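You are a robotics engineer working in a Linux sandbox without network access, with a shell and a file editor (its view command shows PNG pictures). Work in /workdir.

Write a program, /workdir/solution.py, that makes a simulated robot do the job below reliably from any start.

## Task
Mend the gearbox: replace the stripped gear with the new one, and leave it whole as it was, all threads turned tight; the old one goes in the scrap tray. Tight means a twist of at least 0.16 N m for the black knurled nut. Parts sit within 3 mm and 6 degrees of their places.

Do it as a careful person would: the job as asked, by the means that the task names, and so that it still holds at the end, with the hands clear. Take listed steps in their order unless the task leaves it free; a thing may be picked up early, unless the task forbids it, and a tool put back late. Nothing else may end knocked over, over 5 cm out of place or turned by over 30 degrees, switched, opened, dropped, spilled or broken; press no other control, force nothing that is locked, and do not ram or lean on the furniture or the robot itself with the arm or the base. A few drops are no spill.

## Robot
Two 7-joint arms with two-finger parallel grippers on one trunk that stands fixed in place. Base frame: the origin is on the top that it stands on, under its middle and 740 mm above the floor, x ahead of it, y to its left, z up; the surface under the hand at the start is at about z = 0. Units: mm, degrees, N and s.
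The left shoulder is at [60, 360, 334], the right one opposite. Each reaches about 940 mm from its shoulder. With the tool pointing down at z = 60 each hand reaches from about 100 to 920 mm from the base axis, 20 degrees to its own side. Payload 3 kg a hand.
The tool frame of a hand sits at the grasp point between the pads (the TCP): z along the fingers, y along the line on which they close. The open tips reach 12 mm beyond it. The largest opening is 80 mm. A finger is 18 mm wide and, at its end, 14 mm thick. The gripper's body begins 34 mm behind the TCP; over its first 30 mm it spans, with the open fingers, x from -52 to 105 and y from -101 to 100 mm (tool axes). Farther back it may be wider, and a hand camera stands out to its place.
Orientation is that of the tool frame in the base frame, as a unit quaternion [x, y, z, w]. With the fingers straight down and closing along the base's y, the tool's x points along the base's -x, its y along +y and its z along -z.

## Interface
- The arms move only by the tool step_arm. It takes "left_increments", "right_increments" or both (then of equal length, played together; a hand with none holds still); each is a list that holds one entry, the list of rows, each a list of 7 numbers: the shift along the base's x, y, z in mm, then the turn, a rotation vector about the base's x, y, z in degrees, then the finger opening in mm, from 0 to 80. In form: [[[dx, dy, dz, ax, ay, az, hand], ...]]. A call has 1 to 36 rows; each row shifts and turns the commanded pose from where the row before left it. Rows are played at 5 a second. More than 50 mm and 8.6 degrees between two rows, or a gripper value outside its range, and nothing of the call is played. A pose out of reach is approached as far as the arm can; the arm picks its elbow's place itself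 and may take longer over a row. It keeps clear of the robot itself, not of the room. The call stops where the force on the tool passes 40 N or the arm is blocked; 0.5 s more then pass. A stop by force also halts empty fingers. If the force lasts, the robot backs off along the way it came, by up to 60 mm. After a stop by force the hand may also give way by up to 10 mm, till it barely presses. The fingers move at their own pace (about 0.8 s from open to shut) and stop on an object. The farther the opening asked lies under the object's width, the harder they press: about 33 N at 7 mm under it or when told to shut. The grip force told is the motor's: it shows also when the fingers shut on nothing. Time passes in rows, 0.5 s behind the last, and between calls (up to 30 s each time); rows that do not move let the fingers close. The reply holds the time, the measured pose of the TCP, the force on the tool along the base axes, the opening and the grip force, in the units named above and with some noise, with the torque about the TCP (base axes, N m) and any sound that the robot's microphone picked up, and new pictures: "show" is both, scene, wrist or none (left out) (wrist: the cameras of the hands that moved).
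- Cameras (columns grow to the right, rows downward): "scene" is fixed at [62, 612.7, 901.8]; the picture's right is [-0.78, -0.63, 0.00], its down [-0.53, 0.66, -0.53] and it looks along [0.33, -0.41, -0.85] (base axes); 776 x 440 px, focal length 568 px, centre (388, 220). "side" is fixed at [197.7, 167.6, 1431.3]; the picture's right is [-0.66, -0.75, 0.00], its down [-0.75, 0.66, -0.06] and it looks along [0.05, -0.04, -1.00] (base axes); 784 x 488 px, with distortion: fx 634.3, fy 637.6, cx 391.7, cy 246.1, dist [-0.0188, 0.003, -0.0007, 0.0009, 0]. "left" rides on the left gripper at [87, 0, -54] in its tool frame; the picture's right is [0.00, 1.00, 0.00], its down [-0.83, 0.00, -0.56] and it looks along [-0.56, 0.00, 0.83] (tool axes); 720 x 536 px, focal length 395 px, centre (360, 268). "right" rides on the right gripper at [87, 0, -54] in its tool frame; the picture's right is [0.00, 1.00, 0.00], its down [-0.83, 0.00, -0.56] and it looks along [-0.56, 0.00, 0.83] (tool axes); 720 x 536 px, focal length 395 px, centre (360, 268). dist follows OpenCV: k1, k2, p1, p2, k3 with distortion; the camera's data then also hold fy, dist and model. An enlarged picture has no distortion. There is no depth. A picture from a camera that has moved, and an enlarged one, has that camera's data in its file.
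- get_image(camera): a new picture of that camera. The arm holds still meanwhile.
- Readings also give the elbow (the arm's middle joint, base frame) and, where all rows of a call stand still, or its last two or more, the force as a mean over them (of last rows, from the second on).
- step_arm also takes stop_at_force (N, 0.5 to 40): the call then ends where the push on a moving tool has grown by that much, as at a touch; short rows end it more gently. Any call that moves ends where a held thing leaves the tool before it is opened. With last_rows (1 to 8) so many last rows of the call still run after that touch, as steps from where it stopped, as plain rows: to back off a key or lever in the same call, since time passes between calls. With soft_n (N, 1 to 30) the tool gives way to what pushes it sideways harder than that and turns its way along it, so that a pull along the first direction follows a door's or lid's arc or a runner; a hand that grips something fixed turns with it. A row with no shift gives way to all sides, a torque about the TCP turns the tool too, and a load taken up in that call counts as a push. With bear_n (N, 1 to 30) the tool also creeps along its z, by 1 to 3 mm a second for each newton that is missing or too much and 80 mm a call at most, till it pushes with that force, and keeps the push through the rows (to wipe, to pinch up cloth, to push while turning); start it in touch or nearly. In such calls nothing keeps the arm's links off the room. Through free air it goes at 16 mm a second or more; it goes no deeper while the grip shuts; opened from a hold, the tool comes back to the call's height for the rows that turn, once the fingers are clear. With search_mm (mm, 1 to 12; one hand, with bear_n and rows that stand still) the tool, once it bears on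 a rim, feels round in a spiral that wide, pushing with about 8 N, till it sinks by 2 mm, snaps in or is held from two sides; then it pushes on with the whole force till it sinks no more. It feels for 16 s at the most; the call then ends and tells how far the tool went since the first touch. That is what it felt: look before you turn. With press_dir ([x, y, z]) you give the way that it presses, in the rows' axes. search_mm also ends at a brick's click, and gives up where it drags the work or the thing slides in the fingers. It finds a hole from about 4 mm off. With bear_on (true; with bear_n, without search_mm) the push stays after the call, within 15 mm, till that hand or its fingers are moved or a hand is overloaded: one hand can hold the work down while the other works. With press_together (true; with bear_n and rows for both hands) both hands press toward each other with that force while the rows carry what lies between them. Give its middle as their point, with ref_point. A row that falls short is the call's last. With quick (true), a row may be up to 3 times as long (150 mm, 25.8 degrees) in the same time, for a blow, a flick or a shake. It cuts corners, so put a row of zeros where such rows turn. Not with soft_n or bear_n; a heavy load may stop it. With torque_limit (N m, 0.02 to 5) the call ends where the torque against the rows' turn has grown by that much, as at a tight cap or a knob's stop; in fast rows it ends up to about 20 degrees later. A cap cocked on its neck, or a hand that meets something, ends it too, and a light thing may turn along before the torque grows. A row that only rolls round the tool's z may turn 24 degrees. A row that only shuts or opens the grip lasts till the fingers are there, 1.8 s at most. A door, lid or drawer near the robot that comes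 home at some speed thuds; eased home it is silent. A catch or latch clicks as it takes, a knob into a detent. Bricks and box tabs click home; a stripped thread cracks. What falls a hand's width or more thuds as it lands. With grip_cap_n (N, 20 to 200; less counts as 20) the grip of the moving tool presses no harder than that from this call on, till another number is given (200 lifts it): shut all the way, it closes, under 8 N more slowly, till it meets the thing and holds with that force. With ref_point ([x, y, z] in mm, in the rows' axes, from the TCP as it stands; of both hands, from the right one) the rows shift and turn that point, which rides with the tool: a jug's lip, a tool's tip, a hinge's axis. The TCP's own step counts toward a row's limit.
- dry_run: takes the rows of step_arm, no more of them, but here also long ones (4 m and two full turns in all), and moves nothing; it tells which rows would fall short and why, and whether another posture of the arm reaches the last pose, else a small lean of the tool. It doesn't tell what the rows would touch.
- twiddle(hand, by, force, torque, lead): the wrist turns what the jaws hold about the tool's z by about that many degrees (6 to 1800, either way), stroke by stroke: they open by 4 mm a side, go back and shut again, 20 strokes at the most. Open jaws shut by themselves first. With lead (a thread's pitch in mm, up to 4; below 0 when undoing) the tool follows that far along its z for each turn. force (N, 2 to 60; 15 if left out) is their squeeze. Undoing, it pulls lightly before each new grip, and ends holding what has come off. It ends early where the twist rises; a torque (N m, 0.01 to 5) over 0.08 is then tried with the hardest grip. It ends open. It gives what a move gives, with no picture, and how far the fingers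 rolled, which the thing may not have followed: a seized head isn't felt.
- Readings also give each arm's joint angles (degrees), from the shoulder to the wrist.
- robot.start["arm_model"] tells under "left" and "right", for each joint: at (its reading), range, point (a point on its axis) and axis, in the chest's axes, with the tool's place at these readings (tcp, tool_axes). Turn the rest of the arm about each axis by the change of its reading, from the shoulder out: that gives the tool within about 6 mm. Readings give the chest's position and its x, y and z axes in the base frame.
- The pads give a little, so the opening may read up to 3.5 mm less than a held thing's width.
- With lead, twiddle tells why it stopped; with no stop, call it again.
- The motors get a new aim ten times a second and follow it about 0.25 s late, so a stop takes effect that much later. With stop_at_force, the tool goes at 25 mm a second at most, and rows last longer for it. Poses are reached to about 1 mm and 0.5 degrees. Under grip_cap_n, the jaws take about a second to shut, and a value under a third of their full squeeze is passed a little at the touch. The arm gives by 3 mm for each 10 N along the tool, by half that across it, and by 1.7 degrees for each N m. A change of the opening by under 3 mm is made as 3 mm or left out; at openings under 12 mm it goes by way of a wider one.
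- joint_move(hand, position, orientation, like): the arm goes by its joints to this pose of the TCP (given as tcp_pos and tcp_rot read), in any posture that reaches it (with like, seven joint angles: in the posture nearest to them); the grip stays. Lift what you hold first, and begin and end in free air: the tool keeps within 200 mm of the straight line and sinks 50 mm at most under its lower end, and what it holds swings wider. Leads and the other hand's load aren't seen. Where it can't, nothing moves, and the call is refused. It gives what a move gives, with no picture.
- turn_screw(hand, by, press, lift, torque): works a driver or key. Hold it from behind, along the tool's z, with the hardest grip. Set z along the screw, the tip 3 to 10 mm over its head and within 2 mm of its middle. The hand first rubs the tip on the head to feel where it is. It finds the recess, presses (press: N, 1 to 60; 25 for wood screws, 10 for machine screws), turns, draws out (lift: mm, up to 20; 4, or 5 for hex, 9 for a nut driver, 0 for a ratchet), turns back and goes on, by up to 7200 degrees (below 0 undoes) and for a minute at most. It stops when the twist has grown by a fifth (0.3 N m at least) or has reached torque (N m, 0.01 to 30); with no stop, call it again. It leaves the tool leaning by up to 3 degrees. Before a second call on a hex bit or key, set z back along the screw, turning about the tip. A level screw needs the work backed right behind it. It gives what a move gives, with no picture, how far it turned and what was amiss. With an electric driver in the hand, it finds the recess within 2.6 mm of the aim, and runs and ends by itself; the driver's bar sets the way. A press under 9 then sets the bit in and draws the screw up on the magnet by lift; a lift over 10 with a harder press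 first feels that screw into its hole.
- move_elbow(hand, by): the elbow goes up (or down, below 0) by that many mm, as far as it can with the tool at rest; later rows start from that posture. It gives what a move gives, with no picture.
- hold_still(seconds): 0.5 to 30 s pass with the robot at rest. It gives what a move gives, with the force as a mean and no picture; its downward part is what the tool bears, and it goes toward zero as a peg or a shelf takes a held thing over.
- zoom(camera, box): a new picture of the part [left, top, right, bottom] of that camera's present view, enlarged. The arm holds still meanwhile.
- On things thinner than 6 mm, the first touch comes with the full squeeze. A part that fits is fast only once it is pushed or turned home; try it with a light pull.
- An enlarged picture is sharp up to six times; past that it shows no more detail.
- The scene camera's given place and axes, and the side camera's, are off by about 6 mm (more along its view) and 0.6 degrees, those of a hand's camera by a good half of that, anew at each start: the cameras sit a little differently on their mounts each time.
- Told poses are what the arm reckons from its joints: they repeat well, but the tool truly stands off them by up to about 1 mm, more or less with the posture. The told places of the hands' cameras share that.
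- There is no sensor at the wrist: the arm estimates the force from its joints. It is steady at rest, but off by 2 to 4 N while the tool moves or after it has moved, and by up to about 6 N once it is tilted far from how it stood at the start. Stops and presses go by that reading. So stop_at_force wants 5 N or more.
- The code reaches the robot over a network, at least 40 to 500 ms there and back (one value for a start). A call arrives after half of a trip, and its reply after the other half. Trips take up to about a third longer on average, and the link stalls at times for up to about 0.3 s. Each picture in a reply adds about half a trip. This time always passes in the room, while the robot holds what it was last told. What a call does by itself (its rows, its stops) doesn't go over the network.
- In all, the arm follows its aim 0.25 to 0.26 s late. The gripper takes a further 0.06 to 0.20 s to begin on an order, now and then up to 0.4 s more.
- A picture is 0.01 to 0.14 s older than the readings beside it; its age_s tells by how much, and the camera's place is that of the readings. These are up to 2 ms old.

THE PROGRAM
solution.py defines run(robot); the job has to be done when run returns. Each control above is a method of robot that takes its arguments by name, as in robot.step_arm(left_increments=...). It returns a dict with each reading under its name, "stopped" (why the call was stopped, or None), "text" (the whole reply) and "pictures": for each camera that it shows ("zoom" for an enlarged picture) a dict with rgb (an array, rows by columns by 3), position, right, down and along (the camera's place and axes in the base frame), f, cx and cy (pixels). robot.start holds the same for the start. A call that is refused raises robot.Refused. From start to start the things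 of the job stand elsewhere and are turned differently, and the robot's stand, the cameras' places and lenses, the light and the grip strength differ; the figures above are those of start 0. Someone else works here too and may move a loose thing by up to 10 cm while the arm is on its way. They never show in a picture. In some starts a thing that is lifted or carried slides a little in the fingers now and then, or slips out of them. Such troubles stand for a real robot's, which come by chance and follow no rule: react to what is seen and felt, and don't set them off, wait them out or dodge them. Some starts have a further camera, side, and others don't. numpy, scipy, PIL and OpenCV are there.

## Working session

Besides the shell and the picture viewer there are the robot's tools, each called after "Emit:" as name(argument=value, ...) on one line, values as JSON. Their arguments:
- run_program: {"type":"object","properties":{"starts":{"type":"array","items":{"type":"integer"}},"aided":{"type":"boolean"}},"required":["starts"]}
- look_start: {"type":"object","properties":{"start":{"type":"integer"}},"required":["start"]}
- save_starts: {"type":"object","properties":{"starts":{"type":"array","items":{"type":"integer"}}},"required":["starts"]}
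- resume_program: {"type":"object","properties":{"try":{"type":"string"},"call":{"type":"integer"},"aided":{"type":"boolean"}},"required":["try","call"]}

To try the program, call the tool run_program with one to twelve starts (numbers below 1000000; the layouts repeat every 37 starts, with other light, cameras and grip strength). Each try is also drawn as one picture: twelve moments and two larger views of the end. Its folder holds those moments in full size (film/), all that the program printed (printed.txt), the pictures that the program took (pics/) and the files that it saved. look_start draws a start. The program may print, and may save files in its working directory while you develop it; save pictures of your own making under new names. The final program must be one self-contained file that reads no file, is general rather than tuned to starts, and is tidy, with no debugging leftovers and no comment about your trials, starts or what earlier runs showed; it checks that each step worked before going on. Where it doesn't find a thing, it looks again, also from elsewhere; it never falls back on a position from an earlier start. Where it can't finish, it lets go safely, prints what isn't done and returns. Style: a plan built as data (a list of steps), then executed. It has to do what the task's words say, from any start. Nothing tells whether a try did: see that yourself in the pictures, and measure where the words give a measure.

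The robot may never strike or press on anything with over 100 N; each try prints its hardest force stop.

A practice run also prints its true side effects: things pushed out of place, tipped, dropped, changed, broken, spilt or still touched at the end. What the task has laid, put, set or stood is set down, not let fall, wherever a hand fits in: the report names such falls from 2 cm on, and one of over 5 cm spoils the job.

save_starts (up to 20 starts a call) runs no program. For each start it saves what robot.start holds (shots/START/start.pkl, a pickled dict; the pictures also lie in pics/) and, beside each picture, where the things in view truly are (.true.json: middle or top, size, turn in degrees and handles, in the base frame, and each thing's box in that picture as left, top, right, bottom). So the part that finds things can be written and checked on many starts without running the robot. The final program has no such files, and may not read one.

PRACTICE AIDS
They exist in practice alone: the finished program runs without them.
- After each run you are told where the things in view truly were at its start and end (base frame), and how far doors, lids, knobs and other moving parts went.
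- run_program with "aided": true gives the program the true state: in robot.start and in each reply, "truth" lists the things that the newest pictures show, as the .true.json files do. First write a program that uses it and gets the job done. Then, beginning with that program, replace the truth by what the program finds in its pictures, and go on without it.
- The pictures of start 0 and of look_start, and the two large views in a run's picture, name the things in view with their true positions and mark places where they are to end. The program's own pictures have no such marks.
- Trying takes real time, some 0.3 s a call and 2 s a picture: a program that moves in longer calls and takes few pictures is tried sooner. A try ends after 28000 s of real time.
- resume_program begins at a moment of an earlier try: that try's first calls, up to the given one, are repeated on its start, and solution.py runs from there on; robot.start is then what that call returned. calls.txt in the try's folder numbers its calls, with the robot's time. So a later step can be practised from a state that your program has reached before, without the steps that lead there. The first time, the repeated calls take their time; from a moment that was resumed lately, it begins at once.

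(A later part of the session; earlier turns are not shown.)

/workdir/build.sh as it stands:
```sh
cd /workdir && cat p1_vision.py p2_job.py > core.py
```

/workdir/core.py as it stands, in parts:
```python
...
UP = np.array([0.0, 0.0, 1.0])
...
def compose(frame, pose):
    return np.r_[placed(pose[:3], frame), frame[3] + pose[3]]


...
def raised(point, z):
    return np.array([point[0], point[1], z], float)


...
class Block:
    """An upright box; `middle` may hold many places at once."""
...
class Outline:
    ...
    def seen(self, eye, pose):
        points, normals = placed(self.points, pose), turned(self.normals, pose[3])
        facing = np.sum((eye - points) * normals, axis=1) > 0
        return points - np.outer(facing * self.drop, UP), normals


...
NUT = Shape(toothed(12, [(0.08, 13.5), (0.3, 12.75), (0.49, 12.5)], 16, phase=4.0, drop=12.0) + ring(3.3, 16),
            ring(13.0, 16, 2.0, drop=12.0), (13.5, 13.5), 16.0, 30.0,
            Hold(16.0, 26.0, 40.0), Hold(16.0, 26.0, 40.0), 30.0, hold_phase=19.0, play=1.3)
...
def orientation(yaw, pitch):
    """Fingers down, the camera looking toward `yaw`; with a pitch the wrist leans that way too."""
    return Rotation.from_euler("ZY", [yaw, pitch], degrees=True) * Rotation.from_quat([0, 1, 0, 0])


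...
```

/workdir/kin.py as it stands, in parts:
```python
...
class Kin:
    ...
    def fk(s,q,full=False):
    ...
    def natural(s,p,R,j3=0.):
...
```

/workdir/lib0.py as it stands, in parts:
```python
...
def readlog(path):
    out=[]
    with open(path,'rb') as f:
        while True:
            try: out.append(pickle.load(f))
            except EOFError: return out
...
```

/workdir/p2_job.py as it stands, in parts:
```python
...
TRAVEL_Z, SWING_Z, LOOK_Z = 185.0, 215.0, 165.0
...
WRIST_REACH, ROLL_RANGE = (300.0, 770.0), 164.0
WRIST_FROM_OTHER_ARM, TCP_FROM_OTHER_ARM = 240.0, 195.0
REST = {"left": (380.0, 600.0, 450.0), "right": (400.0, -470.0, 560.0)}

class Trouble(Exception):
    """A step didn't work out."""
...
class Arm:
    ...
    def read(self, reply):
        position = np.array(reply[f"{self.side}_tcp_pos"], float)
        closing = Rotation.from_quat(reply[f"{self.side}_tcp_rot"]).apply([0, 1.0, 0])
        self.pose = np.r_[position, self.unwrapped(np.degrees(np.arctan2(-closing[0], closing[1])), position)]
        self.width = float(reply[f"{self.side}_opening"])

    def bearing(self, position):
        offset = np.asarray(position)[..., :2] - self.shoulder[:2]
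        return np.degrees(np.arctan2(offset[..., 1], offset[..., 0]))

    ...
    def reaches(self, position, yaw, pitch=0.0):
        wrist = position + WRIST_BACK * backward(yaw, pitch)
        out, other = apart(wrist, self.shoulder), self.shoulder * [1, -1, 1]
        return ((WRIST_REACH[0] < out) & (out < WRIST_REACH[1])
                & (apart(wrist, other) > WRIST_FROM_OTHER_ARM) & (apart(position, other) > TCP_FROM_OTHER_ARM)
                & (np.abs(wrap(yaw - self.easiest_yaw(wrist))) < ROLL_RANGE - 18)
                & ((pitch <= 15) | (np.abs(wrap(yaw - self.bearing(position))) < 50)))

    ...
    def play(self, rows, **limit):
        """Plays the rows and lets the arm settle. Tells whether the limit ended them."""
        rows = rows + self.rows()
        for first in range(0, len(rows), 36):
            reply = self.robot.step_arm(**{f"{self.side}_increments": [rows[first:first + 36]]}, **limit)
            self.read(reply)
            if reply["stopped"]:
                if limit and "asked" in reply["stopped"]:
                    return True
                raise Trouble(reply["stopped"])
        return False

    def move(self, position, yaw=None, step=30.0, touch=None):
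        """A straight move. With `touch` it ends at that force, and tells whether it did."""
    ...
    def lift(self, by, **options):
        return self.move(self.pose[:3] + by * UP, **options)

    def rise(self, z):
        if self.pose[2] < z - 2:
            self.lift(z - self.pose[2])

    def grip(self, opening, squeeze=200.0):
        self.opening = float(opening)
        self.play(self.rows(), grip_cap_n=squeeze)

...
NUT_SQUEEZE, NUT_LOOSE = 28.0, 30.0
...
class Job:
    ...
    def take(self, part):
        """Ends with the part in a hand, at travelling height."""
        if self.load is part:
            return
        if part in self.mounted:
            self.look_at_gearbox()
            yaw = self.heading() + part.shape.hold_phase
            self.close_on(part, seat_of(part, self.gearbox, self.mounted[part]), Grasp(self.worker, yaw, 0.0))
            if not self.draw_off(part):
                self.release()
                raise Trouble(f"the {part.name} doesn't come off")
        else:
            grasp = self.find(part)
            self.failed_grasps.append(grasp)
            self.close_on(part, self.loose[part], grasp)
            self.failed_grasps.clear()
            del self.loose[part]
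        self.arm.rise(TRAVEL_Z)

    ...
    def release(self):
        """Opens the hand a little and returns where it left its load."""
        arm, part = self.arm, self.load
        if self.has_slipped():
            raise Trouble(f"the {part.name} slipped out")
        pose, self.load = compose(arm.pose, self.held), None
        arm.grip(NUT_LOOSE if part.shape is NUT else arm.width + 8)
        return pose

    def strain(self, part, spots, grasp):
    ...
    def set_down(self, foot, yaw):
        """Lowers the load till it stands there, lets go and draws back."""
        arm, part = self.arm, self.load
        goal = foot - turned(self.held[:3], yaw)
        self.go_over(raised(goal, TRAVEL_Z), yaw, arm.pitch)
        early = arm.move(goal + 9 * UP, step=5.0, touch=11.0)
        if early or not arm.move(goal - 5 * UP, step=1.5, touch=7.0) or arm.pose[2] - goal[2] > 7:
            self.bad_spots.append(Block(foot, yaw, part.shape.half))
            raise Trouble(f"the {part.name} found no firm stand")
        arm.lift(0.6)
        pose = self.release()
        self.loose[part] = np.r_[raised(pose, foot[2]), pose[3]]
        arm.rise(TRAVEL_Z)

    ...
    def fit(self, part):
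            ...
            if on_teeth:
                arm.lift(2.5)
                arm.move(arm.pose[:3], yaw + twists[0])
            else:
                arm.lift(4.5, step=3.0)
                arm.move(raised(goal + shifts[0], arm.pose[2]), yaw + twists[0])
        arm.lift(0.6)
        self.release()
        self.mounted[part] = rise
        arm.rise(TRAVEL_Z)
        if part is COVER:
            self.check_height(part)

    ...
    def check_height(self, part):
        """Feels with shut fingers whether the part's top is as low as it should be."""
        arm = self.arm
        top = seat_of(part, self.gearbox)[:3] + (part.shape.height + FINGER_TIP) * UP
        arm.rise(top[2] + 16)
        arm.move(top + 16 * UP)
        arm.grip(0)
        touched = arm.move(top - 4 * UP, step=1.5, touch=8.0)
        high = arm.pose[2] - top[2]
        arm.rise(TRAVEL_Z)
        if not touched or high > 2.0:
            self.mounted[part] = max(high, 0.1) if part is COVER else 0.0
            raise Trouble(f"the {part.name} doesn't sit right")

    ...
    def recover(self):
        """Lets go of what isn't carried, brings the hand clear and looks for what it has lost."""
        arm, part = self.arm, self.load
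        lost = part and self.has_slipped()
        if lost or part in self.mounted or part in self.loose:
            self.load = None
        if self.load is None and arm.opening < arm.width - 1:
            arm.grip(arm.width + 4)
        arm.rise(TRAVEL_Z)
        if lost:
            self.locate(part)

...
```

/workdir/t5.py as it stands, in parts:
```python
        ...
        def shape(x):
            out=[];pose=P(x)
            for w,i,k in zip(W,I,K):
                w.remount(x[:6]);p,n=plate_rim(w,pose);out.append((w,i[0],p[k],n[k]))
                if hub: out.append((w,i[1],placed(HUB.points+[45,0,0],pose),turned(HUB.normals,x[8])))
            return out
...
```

```bash
cd /workdir && awk '$1>=559 && $1<=580' runs/026_start42/trace.txt | cut -c1-200; echo; awk '$1>=414 && $1<=445' runs/026_start40/trace.txt | cut -c1-200
```

```text
 559 1097.1    sight nut at the output end [376.5 -92.9 123.6 250.9] True -> (0.80, [377.1 -94.  123.6 278.6])
 560 1098.3    . r step [  0.   0.  -0. -15.] p [377.5, -92.2, 140.1] F [3.5, 3.4, 0.3] Mz 0.37 op 25.7   
 561 1098.3    sight nut at the output end [377.1 -92.1 123.6 236.1] True -> (0.80, [377.1 -94.2 123.6 244.6])
 562 1099.5    . r step [  0.   0.  -0. -15.] p [377.9, -93.4, 140.3] F [2.4, 0.4, 1.2] Mz 0.15 op 26.2   
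 563 1099.5    sight nut at the output end [377.5 -93.1 123.5 220.9] True -> (0.79, [377.3 -94.7 123.5 244.8])
 563 1099.5   twist_till_slipping  -> True
 563 1099.5   release 
 564 1100.7    . r step [0. 0. 0. 0.] p [377.3, -93.6, 140.7] F [0.9, -1.1, 2.4] Mz -0.02 op 29.7   
 564 1100.7   release  -> [377.5 -93.1 123.5 220.9]
 564 1100.7   check_height nut at the output end
 565 1101.7    . r step [ 0.   0.  27.3  0. ] p [376.7, -92.5, 167.7] F [-0.2, -0.2, -0.5] Mz 0.08 op 30.1   
 566 1102.7    . r step [ 0.2 -0.2  0.3  0. ] p [376.8, -92.6, 167.7] F [-0.1, -0.3, -0.4] Mz 0.07 op 30.1   
 567 1104.3    . r step [0. 0. 0. 0.] p [376.8, -93.5, 167.7] F [-0.2, -0.1, -0.2] Mz 0.07 op 0.0   
 568 1107.6    . r step [  0.1   0.8 -19.7   0. ] 8.0 p [377.3, -91.7, 152.3] F [-0.7, 0.8, 0.5] Mz -0.03 op 0.0   after the stop); the commanded pose is now the measured one 
 568 1107.6    TROUBLE in check_height : stopped in row 14 (right hand): the force on the tool passed its limit at 40 N (the readings are from after the stop); the commanded pose is now the measured o
 568 1107.6  recover 
 569 1108.8   . r step [ 0.   0.  32.7  0. ] p [377.1, -91.9, 184.7] F [-0.5, 0.1, 1.2] Mz -0.09 op 0.0   
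 569 1108.8  tighten nut at the output end
 569 1108.8   fit nut at the output end
 569 1108.8   grip_nut nut at the output end -1
 569 1108.8    look_at_gearbox 
 570 1110.0     . r step [ 0.   0.  30.3  0. ] p [376.9, -91.8, 215.1] F [-0.9, 0.8, 0.6] Mz -0.19 op 0.0   
 571 1112.2     . r join  p [351.6, -63.9, 215.5] F [-1.2, 0.5, 1.6] Mz 0.06 op 0.0 [ 46 -12  -1 151   0  41 -85]  
 572 1113.5     . r step [  0.5   0.  -30.5  -0.2] p [352.2, -63.9, 184.2] F [-1.0, 0.7, 0.7] Mz 0.12 op 0.0   
 573 1113.5     sight_gearbox [322.7 -29.8   0.  310.8] 8 3 -> [323.3 -31.5   0.  310.3]
 573 1113.5    look_at_gearbox  -> ..
 573 1113.5    close_on nut at the output end [376.9 -94.8 124.  310.3] <right y149 p0>
 574 1115.1     . r step [ 25.8 -30.3   0.   18.3] p [378.1, -94.4, 184.7] F [-1.5, 1.1, 1.1] Mz 0.07 op 40.0   
 575 1116.9     . r step [ -1.2  -0.4 -24.6   0. ] 11.0 p [377.5, -95.0, 160.4] F [-1.0, -0.6, 2.0] Mz 0.06 op 40.0   
 576 1119.9     . r step [ -0.6   0.2 -20.3   0.6] 8.0 p [376.6, -94.8, 139.8] F [-1.4, -0.8, 0.4] Mz -0.01 op 40.0   
 577 1121.1     . r step [0. 0. 0. 0.] p [376.9, -94.5, 139.9] F [-0.6, -1.2, 3.0] Mz -0.17 op 26.0   
 578 1121.1     sight nut at the output end [376.1 -95.4 123.7 310.3] True -> (0.80, [376.4 -94.9 123.7 335.7])
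 578 1121.1   grip_nut  -> 149.29
 578 1121.1   twist_till_slipping nut at the output end
 579 1121.1    sight nut at the output end [376.1 -95.4 123.7 310.3] True -> (0.81, [376.5 -95.  123.7 335.8])
 580 1122.5    . r step [  0.   0.  -0. -15.] p [375.8, -93.9, 140.2] F [0.7, 3.8, 0.8] Mz 0.29 op 25.5   

 414  809.4    sight nut at the motor's end [388.5 254.7 124.5 197. ] True -> (0.69, [390.2 255.1 124.5 213.5])
 415  810.7    . r step [  0.   0.  -0. -15.] p [390.2, 255.1, 140.8] F [2.6, 5.1, 0.1] Mz 0.01 op 25.8   
 416  810.7    sight nut at the motor's end [389.1 254.2 124.4 181.9] True -> (0.71, [390.5 253.6 124.4 211. ])
 416  810.7   twist_till_slipping  -> True
 416  810.7   release 
 417  812.5    . r step [0. 0. 0. 0.] p [390.1, 255.2, 140.8] F [-0.4, -1.1, 0.1] Mz 0.02 op 29.9   
 417  812.5   release  -> [389.1 254.2 124.4 181.9]
 417  812.5   check_height nut at the motor's end
 418  813.5    . r step [ 0.   0.  27.2  0. ] p [389.6, 254.4, 167.0] F [0.5, -0.4, 0.7] Mz -0.07 op 29.9   
 419  814.5    . r step [-0.2 -0.5  1.   0. ] p [388.7, 253.8, 168.5] F [0.2, 0.8, 0.5] Mz 0.05 op 29.9   
 420  816.1    . r step [0. 0. 0. 0.] p [389.4, 254.3, 168.2] F [0.3, -0.2, 0.8] Mz 0.1 op 0.0   
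 421  819.7    . r step [  0.   -0.4 -20.2   0. ] 8.0 p [389.0, 254.0, 151.7] F [-0.5, -2.8, 7.4] Mz 0.21 op 0.0   
 422  821.0    . r step [ 0.   0.  33.3  0. ] p [388.8, 253.9, 182.7] F [0.1, -0.5, 0.0] Mz 0.25 op 0.0   
 422  821.0    TROUBLE in check_height : the nut at the motor's end doesn't sit right
 422  821.0  recover 
 423  822.0   . r step [0.  0.  2.3 0. ] p [388.9, 253.8, 184.4] F [0.3, 0.2, -0.2] Mz 0.27 op 0.0   
 423  822.0  tighten nut at the motor's end
 423  822.0   fit nut at the motor's end
 423  822.0   grip_nut nut at the motor's end -1
 423  822.0    look_at_gearbox 
 424  823.2     . r step [ 0.   0.  30.6  0. ] p [388.8, 254.1, 215.4] F [0.5, 0.2, 0.7] Mz 0.29 op 0.0   
 425  825.0     . r join  p [393.8, 125.7, 215.1] F [0.7, 0.3, 0.8] Mz 0.18 op 0.0 [ 58  15  -3 117   1  48 -37]  
 426  826.2     . r step [  0.    0.3 -30.1   0.4] p [393.4, 126.3, 185.0] F [0.3, -0.8, 1.9] Mz 0.13 op 0.0   
 427  826.2     sight_gearbox [392.3 170.9   0.  272. ] 8 3 -> [392.4 172.5   0.  271.9]
 427  826.2    look_at_gearbox  -> ..
 427  826.2    close_on nut at the motor's end [389.7 255.4 124.  271.9] <right y231 p0>
 428  830.8     . r step [ -3.  129.4  -0.  138.5] p [389.8, 255.3, 185.0] F [0.9, -0.4, 0.8] Mz 0.31 op 40.0   
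 429  832.8     . r step [ -0.1   0.1 -25.    0. ] 11.0 p [389.8, 255.5, 159.5] F [0.3, -0.3, 2.5] Mz 0.19 op 40.0   
 430  835.6     . r step [ -0.1  -0.1 -19.5   0.3] 8.0 p [390.4, 255.8, 141.0] F [0.3, -0.7, 2.5] Mz 0.27 op 40.0   
 431  837.0     . r step [0. 0. 0. 0.] p [390.1, 256.0, 140.9] F [-0.7, 2.1, 1.9] Mz 0.2 op 25.7   
 432  837.0     sight nut at the motor's end [389.1 254.4 123.8 271.9] True -> (0.74, [389.1 255.1 123.8 271.8])
 432  837.0   grip_nut  -> 230.90
 432  837.0   twist_till_slipping nut at the motor's end
 433  837.0    sight nut at the motor's end [389.2 254.4 123.7 271.9] True -> (0.74, [389.1 255.1 123.7 272.1])
 434  838.5    . r step [  0.   0.  -0. -15.] p [389.9, 255.8, 140.9] F [2.1, 2.1, 2.1] Mz 0.71 op 25.5   
 435  838.5    sight nut at the motor's end [389.1 254.3 123.8 257.4] True -> (0.78, [389.6 255.2 123.8 262.8])
 436  839.7    . r step [  0.   0.  -0. -15.] p [389.6, 255.8, 140.8] F [-0.2, 3.7, 1.5] Mz 0.49 op 26.0   
 437  839.7    sight nut at the motor's end [388.3 254.2 123.6 242.4] True -> (0.76, [389.5 255.1 123.6 256.7])
 438  841.0    . r step [  0.   0.  -0. -15.] p [390.1, 256.1, 140.8] F [-0.7, 3.2, 2.0] Mz 0.33 op 25.5   
 439  841.0    sight nut at the motor's end [388.7 255.  123.5 226.8] True -> (0.73, [389.4 255.5 123.5 228.3])
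 440  842.2    . r step [  0.   0.  -0. -15.] p [390.3, 256.1, 140.7] F [-0.2, 5.4, 1.8] Mz 0.56 op 25.8   
 441  842.2    sight nut at the motor's end [388.8 255.4 123.5 212.5] True -> (0.72, [389.3 255.7 123.5 226.1])
 441  842.2   twist_till_slipping  -> True
 441  842.2   release 
 442  844.2    . r step [0. 0. 0. 0.] p [390.3, 256.3, 140.6] F [-0.3, 0.1, 2.5] Mz 0.38 op 29.9   
 442  844.2   release  -> [388.8 255.4 123.5 212.5]
 442  844.2   check_height nut at the motor's end
 443  845.2    . r step [ 0.   0.  27.4  0. ] p [390.8, 255.4, 168.2] F [0.7, -0.2, 2.1] Mz 0.13 op 29.9   
 444  846.2    . r step [-1.1  0.  -0.2  0. ] p [389.2, 255.4, 168.0] F [0.6, 0.2, 0.2] Mz 0.16 op 29.9   
 445  847.6    . r step [0. 0. 0. 0.] p [389.2, 255.4, 168.0] F [0.6, 0.2, 0.2] Mz 0.17 op 0.0   
```

```bash
cd /workdir && for s in 40 42 44 45 47 48 49 52; do echo "== $s"; cut -c1-130 runs/026_start$s/printed.txt; done; awk '$1>=160 && $1<=185' runs/026_start40/trace.txt | cut -c1-180
```

```text
== 40
163 t338 draw_off: stopped in row 8 (right hand): the held thing left the tool; the comma
324 t646 close_on: the fingers missed the nut at the motor's end
422 t821 check_height: the nut at the motor's end doesn't sit right
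The gearbox is mended and the stripped gear is in the tray.
real 2374 s
== 42
106 t217 set_down: stopped in row 30 (right hand): the held thing left the tool; the comm
268 t565 fit: the new gear slid in the fingers
274 t578 close_on: the fingers missed the new gear
568 t1108 check_height: stopped in row 14 (right hand): the force on the tool passed its limit
The gearbox is mended and the stripped gear is in the tray.
real 2379 s
== 44
The gearbox is mended and the stripped gear is in the tray.
526 t1120 withdraw: the right arm was held up on its way
The hands aren't clear: the right arm was held up on its way.
real 2442 s
== 45
232 t527 close_on: the fingers missed the new gear
322 t692 fit: the yellow gear doesn't go on
331 t711 fit: the yellow gear slid in the fingers
358 t762 take: stopped in row 4 (left hand): the held thing left the tool; the comman
The gearbox is mended and the stripped gear is in the tray.
real 2619 s
== 47
247 t616 close_on: the fingers missed the new gear
The gearbox is mended and the stripped gear is in the tray.
real 2555 s
== 48
218 t471 set_down: stopped in row 8 (left hand): the force on the tool passed its limit a
221 t483 set_down: stopped in row 9 (left hand): the force on the tool passed its limit a
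319 t677 take: stopped in row 4 (left hand): the held thing left the tool; the comman
349 t728 fit: stopped in row 12 (left hand): the held thing left the tool; the comma
The gearbox is mended and the stripped gear is in the tray.
real 2348 s
== 49
402 t844 check_height: stopped in row 15 (left hand): the force on the tool passed its limit 
The gearbox is mended and the stripped gear is in the tray.
real 2327 s
== 52
The gearbox is mended and the stripped gear is in the tray.
real 2075 s
 160  333.9     . r step [  0.1   0.2 -16.3  -0.1] 8.0 p [392.4, 171.7, 128.1] F [0.4, 0.0, 2.0] Mz 0.41 op 61.5   
 161  335.3     . r step [0. 0. 0. 0.] p [391.9, 171.6, 128.2] F [1.3, 0.9, 0.5] Mz 0.34 op 45.2   
 162  335.3     sight cover [391.3 171.1 116.  271.9] True -> (0.46, [391.7 171.4 116.  271.9])
 162  335.3    draw_off cover
 163  337.5     . r step [ 0.  0. 22.  0.] 9.0 p [392.2, 171.4, 146.8] F [0.2, 0.7, -0.6] Mz 0.22 op 17.0  ng left the tool; the commanded pose is now the measured one 
 163  337.5     TROUBLE in draw_off : stopped in row 8 (right hand): the held thing left the tool; the commanded pose is now the measured one
 163  337.5  recover 
 164  338.8   . r step [0. 0. 0. 0.] p [392.2, 171.3, 146.6] F [0.1, 0.7, -0.6] Mz 0.22 op 21.1   
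 165  340.1   . r step [ 0.   0.  38.4  0. ] p [392.3, 171.3, 184.8] F [-0.7, -0.2, 0.3] Mz 0.15 op 21.1   
 165  340.1   locate cover
 165  340.1    look_at_gearbox 
 166  341.3     . r step [ 0.   0.  30.2  0. ] p [392.0, 171.2, 215.6] F [1.2, 0.7, 0.6] Mz 0.28 op 21.1   
 167  342.4     . r join  p [393.7, 126.6, 215.5] F [1.2, 0.8, 1.6] Mz 0.14 op 21.1 [ 54  15   1 117  -1  48 -36]  
 168  343.6     . r step [  0.3  -0.2 -30.5  -0.1] p [394.2, 126.2, 184.1] F [0.3, 0.0, 1.5] Mz 0.28 op 21.1   
 169  343.6     sight_gearbox [392.5 171.4   0.  271.9] 8 3 -> [392.3 171.6   0.  271.9]
 169  343.6    look_at_gearbox  -> ..
 169  343.6    sight cover [392.3 171.6 116.  271.9] True -> (0.58, [392.2 171.2 116.  272.1])
 169  343.6  put_aside cover
 169  343.6   take cover
 169  343.6    look_at_gearbox 
 170  343.6     sight_gearbox [392.3 171.6   0.  271.9] 8 3 -> [392.3 171.5   0.  271.9]
 170  343.6    look_at_gearbox  -> ..
 170  343.6    close_on cover [392.3 171.5 116.  271.9] <right y92 p0>
 171  345.4     . r step [-0.8 45.7  0.  -0. ] p [393.6, 172.1, 184.5] F [0.7, 0.1, 0.6] Mz 0.06 op 62.6   
 172  348.0     . r step [ -1.3  -0.6 -40.5   0. ] 11.0 p [392.8, 171.2, 144.3] F [-0.4, -0.6, 0.7] Mz 0.22 op 62.6   
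 173  350.4     . r step [ -0.5   0.3 -15.5   0.1] 8.0 p [391.8, 170.4, 128.4] F [1.2, 0.9, 1.8] Mz 0.13 op 62.6   
 174  352.4     . r step [0. 0. 0. 0.] p [392.0, 170.5, 128.6] F [0.9, 1.0, 1.5] Mz 0.16 op 45.2   
 175  352.4     sight cover [391.2 171.1 115.8 271.9] True -> (0.45, [391.8 170.7 115.8 271.9])
 175  352.4    draw_off cover
 176  355.3     . r step [ 0.   0.  22.2  0. ] 9.0 p [391.8, 170.4, 151.7] F [0.3, -0.3, -1.5] Mz 0.1 op 45.2   
 176  355.3    draw_off  -> True
 177  356.5    . r step [ 0.   0.  33.3  0. ] p [392.2, 170.5, 184.6] F [-0.2, -1.1, -0.6] Mz 0.14 op 45.2   
 177  356.5   free_spot right
 177  356.5   free_spot  -> ([379.9 -87.4  12. ], 73.50)
 177  356.5   set_down [379.9 -87.4  12. ] 73.50
 178  359.2    . r step [ -12.6 -258.9    0.4  -18.3] p [379.2, -88.5, 184.7] F [0.0, 1.1, -1.0] Mz 0.28 op 45.2   
 179  366.3    . r step [   0.4    0.1 -151.1    0. ] 11.0 p [379.3, -88.3, 33.1] F [1.0, 0.5, 1.2] Mz 0.3 op 45.2   
 180  368.6    . r step [  0.3  -0.1 -13.5   0. ] 7.0 p [379.5, -88.0, 24.9] F [0.7, -0.1, 1.1] Mz 0.18 op 45.2  ose now lies on the row's line, as far along as the tool got 
 181  369.7    . r step [0.  0.  0.6 0. ] p [379.5, -88.2, 25.5] F [0.0, 0.1, 0.0] Mz 0.13 op 45.2   
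 181  369.7    release 
 182  371.4     . r step [0. 0. 0. 0.] p [379.6, -88.2, 25.5] F [0.1, -0.1, 0.7] Mz 0.13 op 53.4   
 182  371.4    release  -> [379.8 -87.2  12.9 253.9]
 183  373.4    . r step [  0.    0.  159.5   0. ] p [378.9, -88.5, 185.2] F [0.4, -0.5, -0.3] Mz -0.01 op 53.4   
 183  373.4  put_aside yellow gear
 183  373.4   take yellow gear
 183  373.4    look_at_gearbox 
 184  374.4     . r step [ 0.   0.  29.8  0. ] p [378.9, -88.4, 214.7] F [0.6, 0.7, -1.0] Mz -0.01 op 53.4   
 185  376.2     . r join  p [393.9, 126.7, 215.0] F [0.0, -0.5, -0.1] Mz 0.09 op 53.4 [ 53  15   2 117  -1  48 -36]  
```

```bash
cd /workdir && cat > t24.py <<'E'
import pickle,glob,numpy as np
from kin import Kin
from core import *
from lib0 import readlog
np.set_printoptions(precision=0,suppress=True,linewidth=200)
st=pickle.load(open('shots/0/start.pkl','rb'));K=Kin(st,'right');print(K.rng.tolist())
for p in [(400,-470,560),(330,-370,680),(300,-350,700),(340,-350,700),(360,-350,680)]:
    q,e=K.natural(np.array(p,float),orientation(0,0));_,_,_,P=K.fk(q,True);print(p,q,round(e,1),'elbow',P[3],'wrist',P[5],P[6])
# extremes in logs
for d in sorted(glob.glob('runs/02[46]_*')):
    L=readlog(d+'/log.pkl');m=[]
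    K=Kin(L[0][2],'right');KL=Kin(L[0][2],'left');top=(-1,0)
    for i,(n,kw,rep) in enumerate(L):
        if 'right_joint angles' in rep and rep['right_tcp_pos'][1]>-440:
            _,_,_,P=K.fk(rep['right_joint angles'],True);m.append((P[3][1],P[5][1],rep['right_tcp_pos'][1],-P[5][0],-P[6][0]))
        if 'left_joint angles' in rep:
            _,_,_,P=KL.fk(rep['left_joint angles'],True)
            if -P[6][1]>top[0]: top=(-P[6][1],P[6])
    print(d,np.min(m,0),'left wrist rightmost',top[1])
E
python3 t24.py
```

```text
[[-164.0, 164.0], [-99.0, 99.0], [-164.0, 164.0], [6.0, 174.0], [-164.0, 164.0], [-33.0, 179.0], [-209.0, 119.0]]
(400, -470, 560) [-18. -33.   0. 117.  -0.  96. -18.] 0.0 elbow [ -39. -328.  644.] wrist [ 316. -443.  767.] [ 400. -470.  660.]
(330, -370, 680) [ -2. -36.   0.  99.  -0. 117.  -2.] 0.0 elbow [ -61. -356.  637.] wrist [ 242. -367.  887.] [ 330. -370.  780.]
(300, -350, 700) [  2. -38.   0.  96.  -0. 122.   2.] 0.0 elbow [ -70. -365.  634.] wrist [ 212. -354.  907.] [ 300. -350.  800.]
(340, -350, 700) [  2. -33.   0.  93.  -0. 120.   2.] 0.0 elbow [ -40. -364.  645.] wrist [ 252. -353.  907.] [ 340. -350.  800.]
(360, -350, 680) [  2. -32.   0.  96.  -0. 116.   2.] 0.0 elbow [ -38. -363.  646.] wrist [ 272. -353.  887.] [ 360. -350.  780.]
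runs/024_start1 [-457. -296. -271. -439. -523.] left wrist rightmost [ 403. -178.  123.]
runs/024_start13 [-328.  -22.   50. -332. -355.] left wrist rightmost [ 371. -341.  285.]
runs/024_start17 [-432. -338. -308. -497. -578.] left wrist rightmost 0
runs/024_start29 [-480. -278. -246. -509. -594.] left wrist rightmost [322. -48. 307.]
runs/024_start4 [-414. -303. -278. -438. -520.] left wrist rightmost 0
runs/024_start9 [-350. -192. -157. -408. -489.] left wrist rightmost [ 297. -255.  134.]
runs/026_start37 [-326.  -62.   -6. -417. -485.] left wrist rightmost 0
runs/026_start39 [-338. -210. -180. -465. -548.] left wrist rightmost 0
runs/026_start40 [-449. -327. -290. -528. -608.] left wrist rightmost 0
runs/026_start42 [-392. -281. -248. -522. -607.] left wrist rightmost [ 321. -112.  306.]
runs/026_start43 [-391. -199. -126. -444. -522.] left wrist rightmost [ 367. -172.  130.]
runs/026_start44 [-419. -230. -206. -535. -620.] left wrist rightmost 0
runs/026_start45 [-359. -369. -373. -466. -470.] left wrist rightmost [ 403. -283.  285.]
runs/026_start47 [-412. -277. -248. -476. -560.] left wrist rightmost 0
runs/026_start48 [-357. -340. -336. -445. -533.] left wrist rightmost [ 414. -265.  137.]
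runs/026_start49 [-361. -352. -348. -400. -438.] left wrist rightmost [ 411. -306.  283.]
runs/026_start51 [-349. -208. -175. -412. -494.] left wrist rightmost 0
runs/026_start52 [-424. -306. -276. -579. -664.] left wrist rightmost 0
```

```bash
cd /workdir && cat > t25.py <<'E'
import pickle,glob,numpy as np,sys
from lib0 import readlog
np.set_printoptions(precision=0,suppress=True,linewidth=200)
for d in sorted(glob.glob(sys.argv[1])):
    L=readlog(d+'/log.pkl');m=[(rep['right_elbow'][1],i,n) for i,(n,kw,rep) in enumerate(L) if 'right_elbow' in rep]
    m.sort();seen=[]
    for y,i,n in m:
        if y<-425 and all(abs(i-j)>12 for j in seen) and len(seen)<3:
            seen.append(i);r=L[i][2];print(d[5:],i,n,np.array(r['right_elbow']),'tcp',np.array(r['right_tcp_pos']),np.array(r['right_joint angles']),r['right_ft_force'])
E
python3 t25.py 'runs/02[46]_*'
```

```text
024_start1 307 joint_move [  17. -457.  643.] tcp [ 298. -154.  215.] [ 54. -33. -16. 168. -12.  44. -38.] [0.4, 0.5, 0.1]
024_start1 216 step_arm [  -3. -434.  646.] tcp [ 298. -155.  214.] [ 45. -32.  -5. 169.  -4.  43. -31.] [-0.5, 0.2, -2.7]
024_start17 240 step_arm [ -34. -432.  638.] tcp [ 362. -308.  215.] [ 25. -35. -18. 170. -15.  45. -21.] [-2.0, -0.2, -1.0]
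024_start29 370 step_arm [  29. -480.  636.] tcp [ 278. -146.  215.] [ 62. -36. -21. 170. -17.  45. -30.] [1.3, -0.6, -1.7]
024_start29 216 step_arm [  -4. -449.  642.] tcp [ 278. -146.  215.] [ 50. -34.  -6. 170.  -5.  44. -27.] [-1.2, -2.4, -0.1]
026_start40 237 step_arm [  -7. -449.  641.] tcp [ 374. -287.  215.] [ 35. -32. -25. 167. -19.  44. -21.] [-0.6, 0.8, 1.1]
```

```bash
cd /workdir && cp p2_job.py p2_v026.bak && python3 - <<'E'
import re
s=open('p2_job.py').read()
def rep(a,b):
    global s
    assert s.count(a)==1,(s.count(a),a)
    s=s.replace(a,b)
rep('''REST = {"left": (380.0, 600.0, 450.0), "right": (400.0, -470.0, 560.0)}''',
'''# With the wrist closer than ELBOW_LEVEL the elbow stands out behind the shoulder, and a wall may be near.
ELBOW_LEVEL, ELBOW_ROOM = 390.0, 40.0
REST = {"left": (380.0, 600.0, 450.0), "right": (340.0, -350.0, 700.0)}''')
rep('''        return ((WRIST_REACH[0] < out) & (out < WRIST_REACH[1])
''','''        elbow_right = (ELBOW_LEVEL - out) * np.sin(np.radians(self.bearing(wrist))) * (self.side == "right")
        return ((WRIST_REACH[0] < out) & (out < WRIST_REACH[1]) & (elbow_right < ELBOW_ROOM)
''')
rep('''                if limit and "asked" in reply["stopped"]:
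                    return True''','''                if "stop_at_force" in limit and any(word in reply["stopped"] for word in ("asked", "limit")):
                    return True''')
rep('''        if early or not arm.move(goal - 5 * UP, step=1.5, touch=7.0) or arm.pose[2] - goal[2] > 7:
            self.bad_spots.append(Block(foot, yaw, part.shape.half))
            raise Trouble(f"the {part.name} found no firm stand")
        arm.lift(0.6)
        pose = self.release()
        self.loose[part] = np.r_[raised(pose, foot[2]), pose[3]]
        arm.rise(TRAVEL_Z)''','''        if not early:
            arm.move(goal - 6 * UP, step=1.0, touch=7.0)
        if early or not -3.5 < arm.pose[2] - goal[2] < 7:
            self.bad_spots.append(Block(foot, yaw, part.shape.half))
            raise Trouble(f"the {part.name} found no firm stand")
        arm.lift(1.2)
        pose = compose(arm.pose, self.held)
        self.loose[part] = np.r_[raised(pose, foot[2]), pose[3]]
        self.release()
        arm.rise(TRAVEL_Z)''')
rep('''        self.release()
        self.mounted[part] = rise
''','''        self.mounted[part] = rise
        self.release()
''')
rep('''        """Opens the hand a little and returns where it left its load."""
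''','''        """Opens the hand a little."""
''')
rep('''        pose, self.load = compose(arm.pose, self.held), None
        arm.grip(NUT_LOOSE if part.shape is NUT else arm.width + 8)
        return pose
''','''        self.load = None
        arm.grip(NUT_LOOSE if part.shape is NUT else arm.width + 8)
''')
rep('''        touched = arm.move(top - 4 * UP, step=1.5, touch=8.0)
        high = arm.pose[2] - top[2]
        arm.rise(TRAVEL_Z)
        if not touched or high > 2.0:''','''        if not arm.move(top + 7 * UP, step=1.5, touch=8.0):
            arm.move(top - 6 * UP, step=0.7, touch=8.0)
        high = arm.pose[2] - top[2]
        arm.rise(TRAVEL_Z)
        if not -3.0 < high < 2.0:''')
open('p2_job.py','w').write(s)
E
sh build.sh; python3 - <<'E'
import sys;sys.path.insert(0,'/workdir')
from lib0 import readlog
import collections
L=readlog('/workdir/runs/026_start48/log.pkl')
print({r[2]['stopped'][:200] for r in L if r[2].get('stopped')})
E
python3 t8.py | cut -c1-200
```

```text
{"stopped in row 14 (left hand): the force on the tool changed by as much as was asked; the commanded pose now lies on the row's line, as far along as the tool got", "stopped in row 28 (left hand): the force on the tool changed by as much as was asked; the commanded pose now lies on the row's line, as far along as the tool got", "stopped in row 24 (left hand): the force on the tool changed by as much as was asked; the commanded pose now lies on the row's line, as far along as the tool got", "stopped in row 15 (left hand): the force on the tool changed by as much as was asked; the commanded pose now lies on the row's line, as far along as the tool got", "stopped in row 10 (left hand): the force on the tool changed by as much as was asked; the commanded pose now lies on the row's line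, as far along as the tool got", 'stopped in row 8 (left hand): the force on the tool passed its limit at 40 N (the readings are from after the stop); the commanded pose is now the measured one', "stopped in row 7 (left hand): the force on the tool changed by as much as was asked; the commanded pose now lies on the row's line, as far along as the tool got", 'stopped in row 4 (left hand): the held thing left the tool; the commanded pose is now the measured one', "stopped in row 9 (left hand): the force on the tool changed by as much as was asked; the commanded pose now lies on the row's line, as far along as the tool got", "stopped in row 19 (left hand): the force on the tool changed by as much as was asked; the commanded pose now lies on the row's line, as far along as the tool got", 'stopped in row 12 (left hand): the held thing left the tool; the commanded pose is now the measured one', "stopped in row 8 (left hand): the force on the tool changed by as much as was asked; the commanded pose now lies on the row's line, as far along as the tool got", 'stopped in row 9 (left hand): the force on the tool passed its limit at 40 N (the readings are from after the stop); the commanded pose is now the measured one', "stopped in row 6 (left hand): the force on the tool changed by as much as was asked; the commanded pose now lies on the row's line, as far along as the tool got", "stopped in row 11 (left hand): the force on the tool changed by as much as was asked; the commanded pose now lies on the row's line, as far along as the tool got"}
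0 r l p40 y-25 c20 st151 c23 166/r476/c22 131/r742/c27 199/r365/c32 223/r651/c20 148/r483/c8 tray 7 8 | 30 6 20 32 27 22 5.9s
1 r l p40 y-15 c40 st70 c24 124/r367/c25 240/r449/c28 238/r694/c28 217/r631/c22 135/r481/c11 tray 7 8 | 24 11 22 29 28 25 5.8s
2 r l p28 y-21 c20 st366 c29 168/r387/c25 195/r728/c30 206/r684/c34 307/r766/c27 197/r590/c23 tray 7 8 | 26 23 14 34 30 25 5.9s
3 r r p0 y31 c59 135/r465/c25 174/r537/c25 240/r431/c32 153/r437/c29 278/r348/c28 tray 7 8 | 22 14 22 32 14 25 5.8s
4 r r p0 y-63 c3 96/r363/c25 269/r426/c24 219/r698/c39 198/r373/c29 199/r632/c25 tray 8 8 | 3 25 21 39 13 25 5.6s
5 r l p40 y-5 c54 st102 c26 309/r665/c27 195/r630/c25 197/r577/c28 303/r656/c29 194/r502/c22 tray 7 8 | 40 22 23 28 25 13 5.4s
6 r l p28 y-3 c26 st389 c31 113/r426/c27 214/r363/c24 226/r704/c30 136/r428/c21 199/r613/c24 tray 7 8 | 23 13 16 30 24 13 6.1s
7 r l p40 y20 c23 st142 c47 177/r514/c26 98/r669/c24 223/r685/c18 131/r334/c21 133/r476/c11 tray 7 8 | 49 11 18 23 24 26 5.7s
8 l l p0 y-1 c14 154/r508/c31 140/r428/c26 233/r368/c57 282/r437/c25 171/r627/c21 tray 8 7 | 14 21 16 65 27 31 5.7s
9 l l p40 y-12 c20 st449 c18 137/r589/c25 99/r309/c24 239/r352/c21 227/r663/c25 135/r545/c11 tray 8 7 | 15 11 25 21 23 20 6.0s
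10 r r p-15 y-179 c14 st24 c30 127/r383/c26 213/r447/c23 194/r629/c25 134/r502/c12 283/r693/c32 tray 7 8 | 20 32 13 25 23 26 5.8s
11 l l p40 y16 c43 st130 c23 276/r444/c38 223/r376/c33 196/r371/c25 223/r325/c25 174/r644/c23 tray 8 7 | 26 23 14 25 33 38 6.0s
12 l l p0 y-51 c30 312/r420/c38 271/r362/c25 207/r370/c25 167/r666/c26 129/r578/c14 tray 8 8 | 30 14 26 25 25 38 5.3s
13 l l p28 y-14 c38 st93 c19 263/r438/c25 177/r423/c28 194/r357/c29 134/r676/c19 125/r424/c16 tray 8 8 | 23 16 19 29 28 24 6.2s
14 l l p40 y-8 c62 st155 c7 102/r516/c22 96/r389/c19 318/r332/c21 171/r583/c17 139/r305/c22 tray 8 4 | 25 22 17 21 19 22 5.9s
15 r l p28 y4 c46 st64 c25 97/r368/c25 138/r495/c24 237/r712/c29 164/r432/c26 131/r418/c21 tray 7 8 | 33 21 26 30 24 25 6.0s
16 l l p40 y-15 c24 st147 c21 249/r434/c23 96/r362/c14 322/r331/c21 145/r605/c20 143/r508/c14 tray 8 7 | 23 14 12 21 14 23 5.7s
17 r r p-15 y115 c8 st116 c30 103/r424/c29 331/r386/c24 202/r365/c30 278/r365/c27 196/r453/c7 tray 8 8 | 24 7 14 30 24 29 6.2s
18 r r p-15 y-48 c12 st159 c35 123/r456/c26 167/r508/c26 209/r372/c30 220/r366/c42 277/r422/c27 tray 8 8 | 16 27 47 35 26 13 6.7s
19 l l p40 y4 c46 st120 c25 163/r499/c24 96/r343/c25 206/r373/c28 320/r399/c28 148/r588/c25 tray 8 4 | 24 25 14 28 17 24 5.9s
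20 r r p0 y-68 c10 102/r361/c24 254/r360/c24 222/r744/c28 134/r490/c11 207/r689/c19 tray 7 8 | 10 19 11 28 24 24 5.4s
21 r r p0 y173 c28 99/r374/c29 265/r464/c25 187/r712/c24 188/r392/c30 149/r531/c11 tray 7 8 | 28 11 30 24 25 29 5.4s
22 r l p40 y15 c57 st92 c25 269/r648/c31 203/r707/c30 241/r684/c25 127/r461/c11 182/r548/c14 tray 5 8 | 20 14 11 25 88 31 5.8s
23 r r p0 y-52 c3 96/r414/c25 131/r712/c24 215/r725/c29 149/r357/c26 189/r472/c25 tray 7 8 | 3 25 26 29 24 23 5.9s
24 l l p40 y-10 c91 st119 c35 160/r405/c28 277/r360/c43 198/r403/c27 129/r659/c13 303/r313/c31 tray 8 8 | 35 26 13 27 29 28 6.1s
25 r r p-15 y107 c8 st199 c32 177/r470/c25 249/r342/c29 230/r729/c30 222/r704/c19 151/r431/c11 tray 7 8 | 20 11 19 30 29 28 6.4s
26 l l p40 y-10 c30 st70 c17 130/r694/c24 264/r661/c25 209/r409/c25 226/r308/c27 175/r640/c19 tray 5 8 | 35 19 25 25 25 24 5.6s
27 r l p40 y14 c25 st137 c34 172/r514/c24 138/r714/c26 206/r675/c26 138/r442/c16 160/r335/c14 tray 7 8 | 37 14 16 27 26 24 5.7s
28 l l p40 y13 c34 st121 c16 135/r619/c24 164/r344/c24 197/r350/c27 148/r596/c28 181/r423/c8 tray 8 7 | 13 8 16 27 24 24 5.8s
29 r r p-15 y45 c34 st73 c38 132/r404/c25 133/r547/c24 237/r702/c25 140/r336/c22 128/r466/c10 tray 7 8 | 15 10 19 25 24 25 5.8s
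30 r r p-15 y64 c27 st94 c32 133/r372/c25 124/r606/c23 239/r709/c31 139/r427/c27 187/r334/c19 tray 5 7 | 22 19 16 31 23 25 6.1s
31 l l p28 y-17 c32 st429 c28 134/r661/c25 102/r318/c24 197/r384/c23 132/r614/c13 284/r411/c26 tray 8 8 | 25 26 13 23 24 25 6.1s
32 r r p0 y-65 c26 97/r429/c25 310/r368/c27 203/r388/c25 175/r446/c27 195/r746/c25 tray 7 8 | 26 25 14 25 17 23 4.9s
33 l l p40 y-17 c46 st116 c32 144/r491/c30 132/r371/c24 216/r366/c26 152/r429/c24 171/r609/c22 tray 8 7 | 28 22 16 26 24 30 5.5s
34 r r p0 y-52 c22 98/r382/c21 107/r710/c31 199/r355/c24 129/r424/c17 196/r657/c22 tray 7 8 | 22 22 17 24 31 21 5.6s
35 r l p28 y12 c14 st277 c25 156/r523/c28 99/r748/c25 202/r399/c26 168/r593/c24 162/r504/c11 tray 7 8 | 18 11 21 27 25 28 5.9s
36 r l p40 y-23 c20 st449 c25 132/r461/c25 294/r424/c26 207/r706/c26 128/r520/c16 130/r583/c7 tray 7 8 | 19 5 16 26 13 25 3.1s
```

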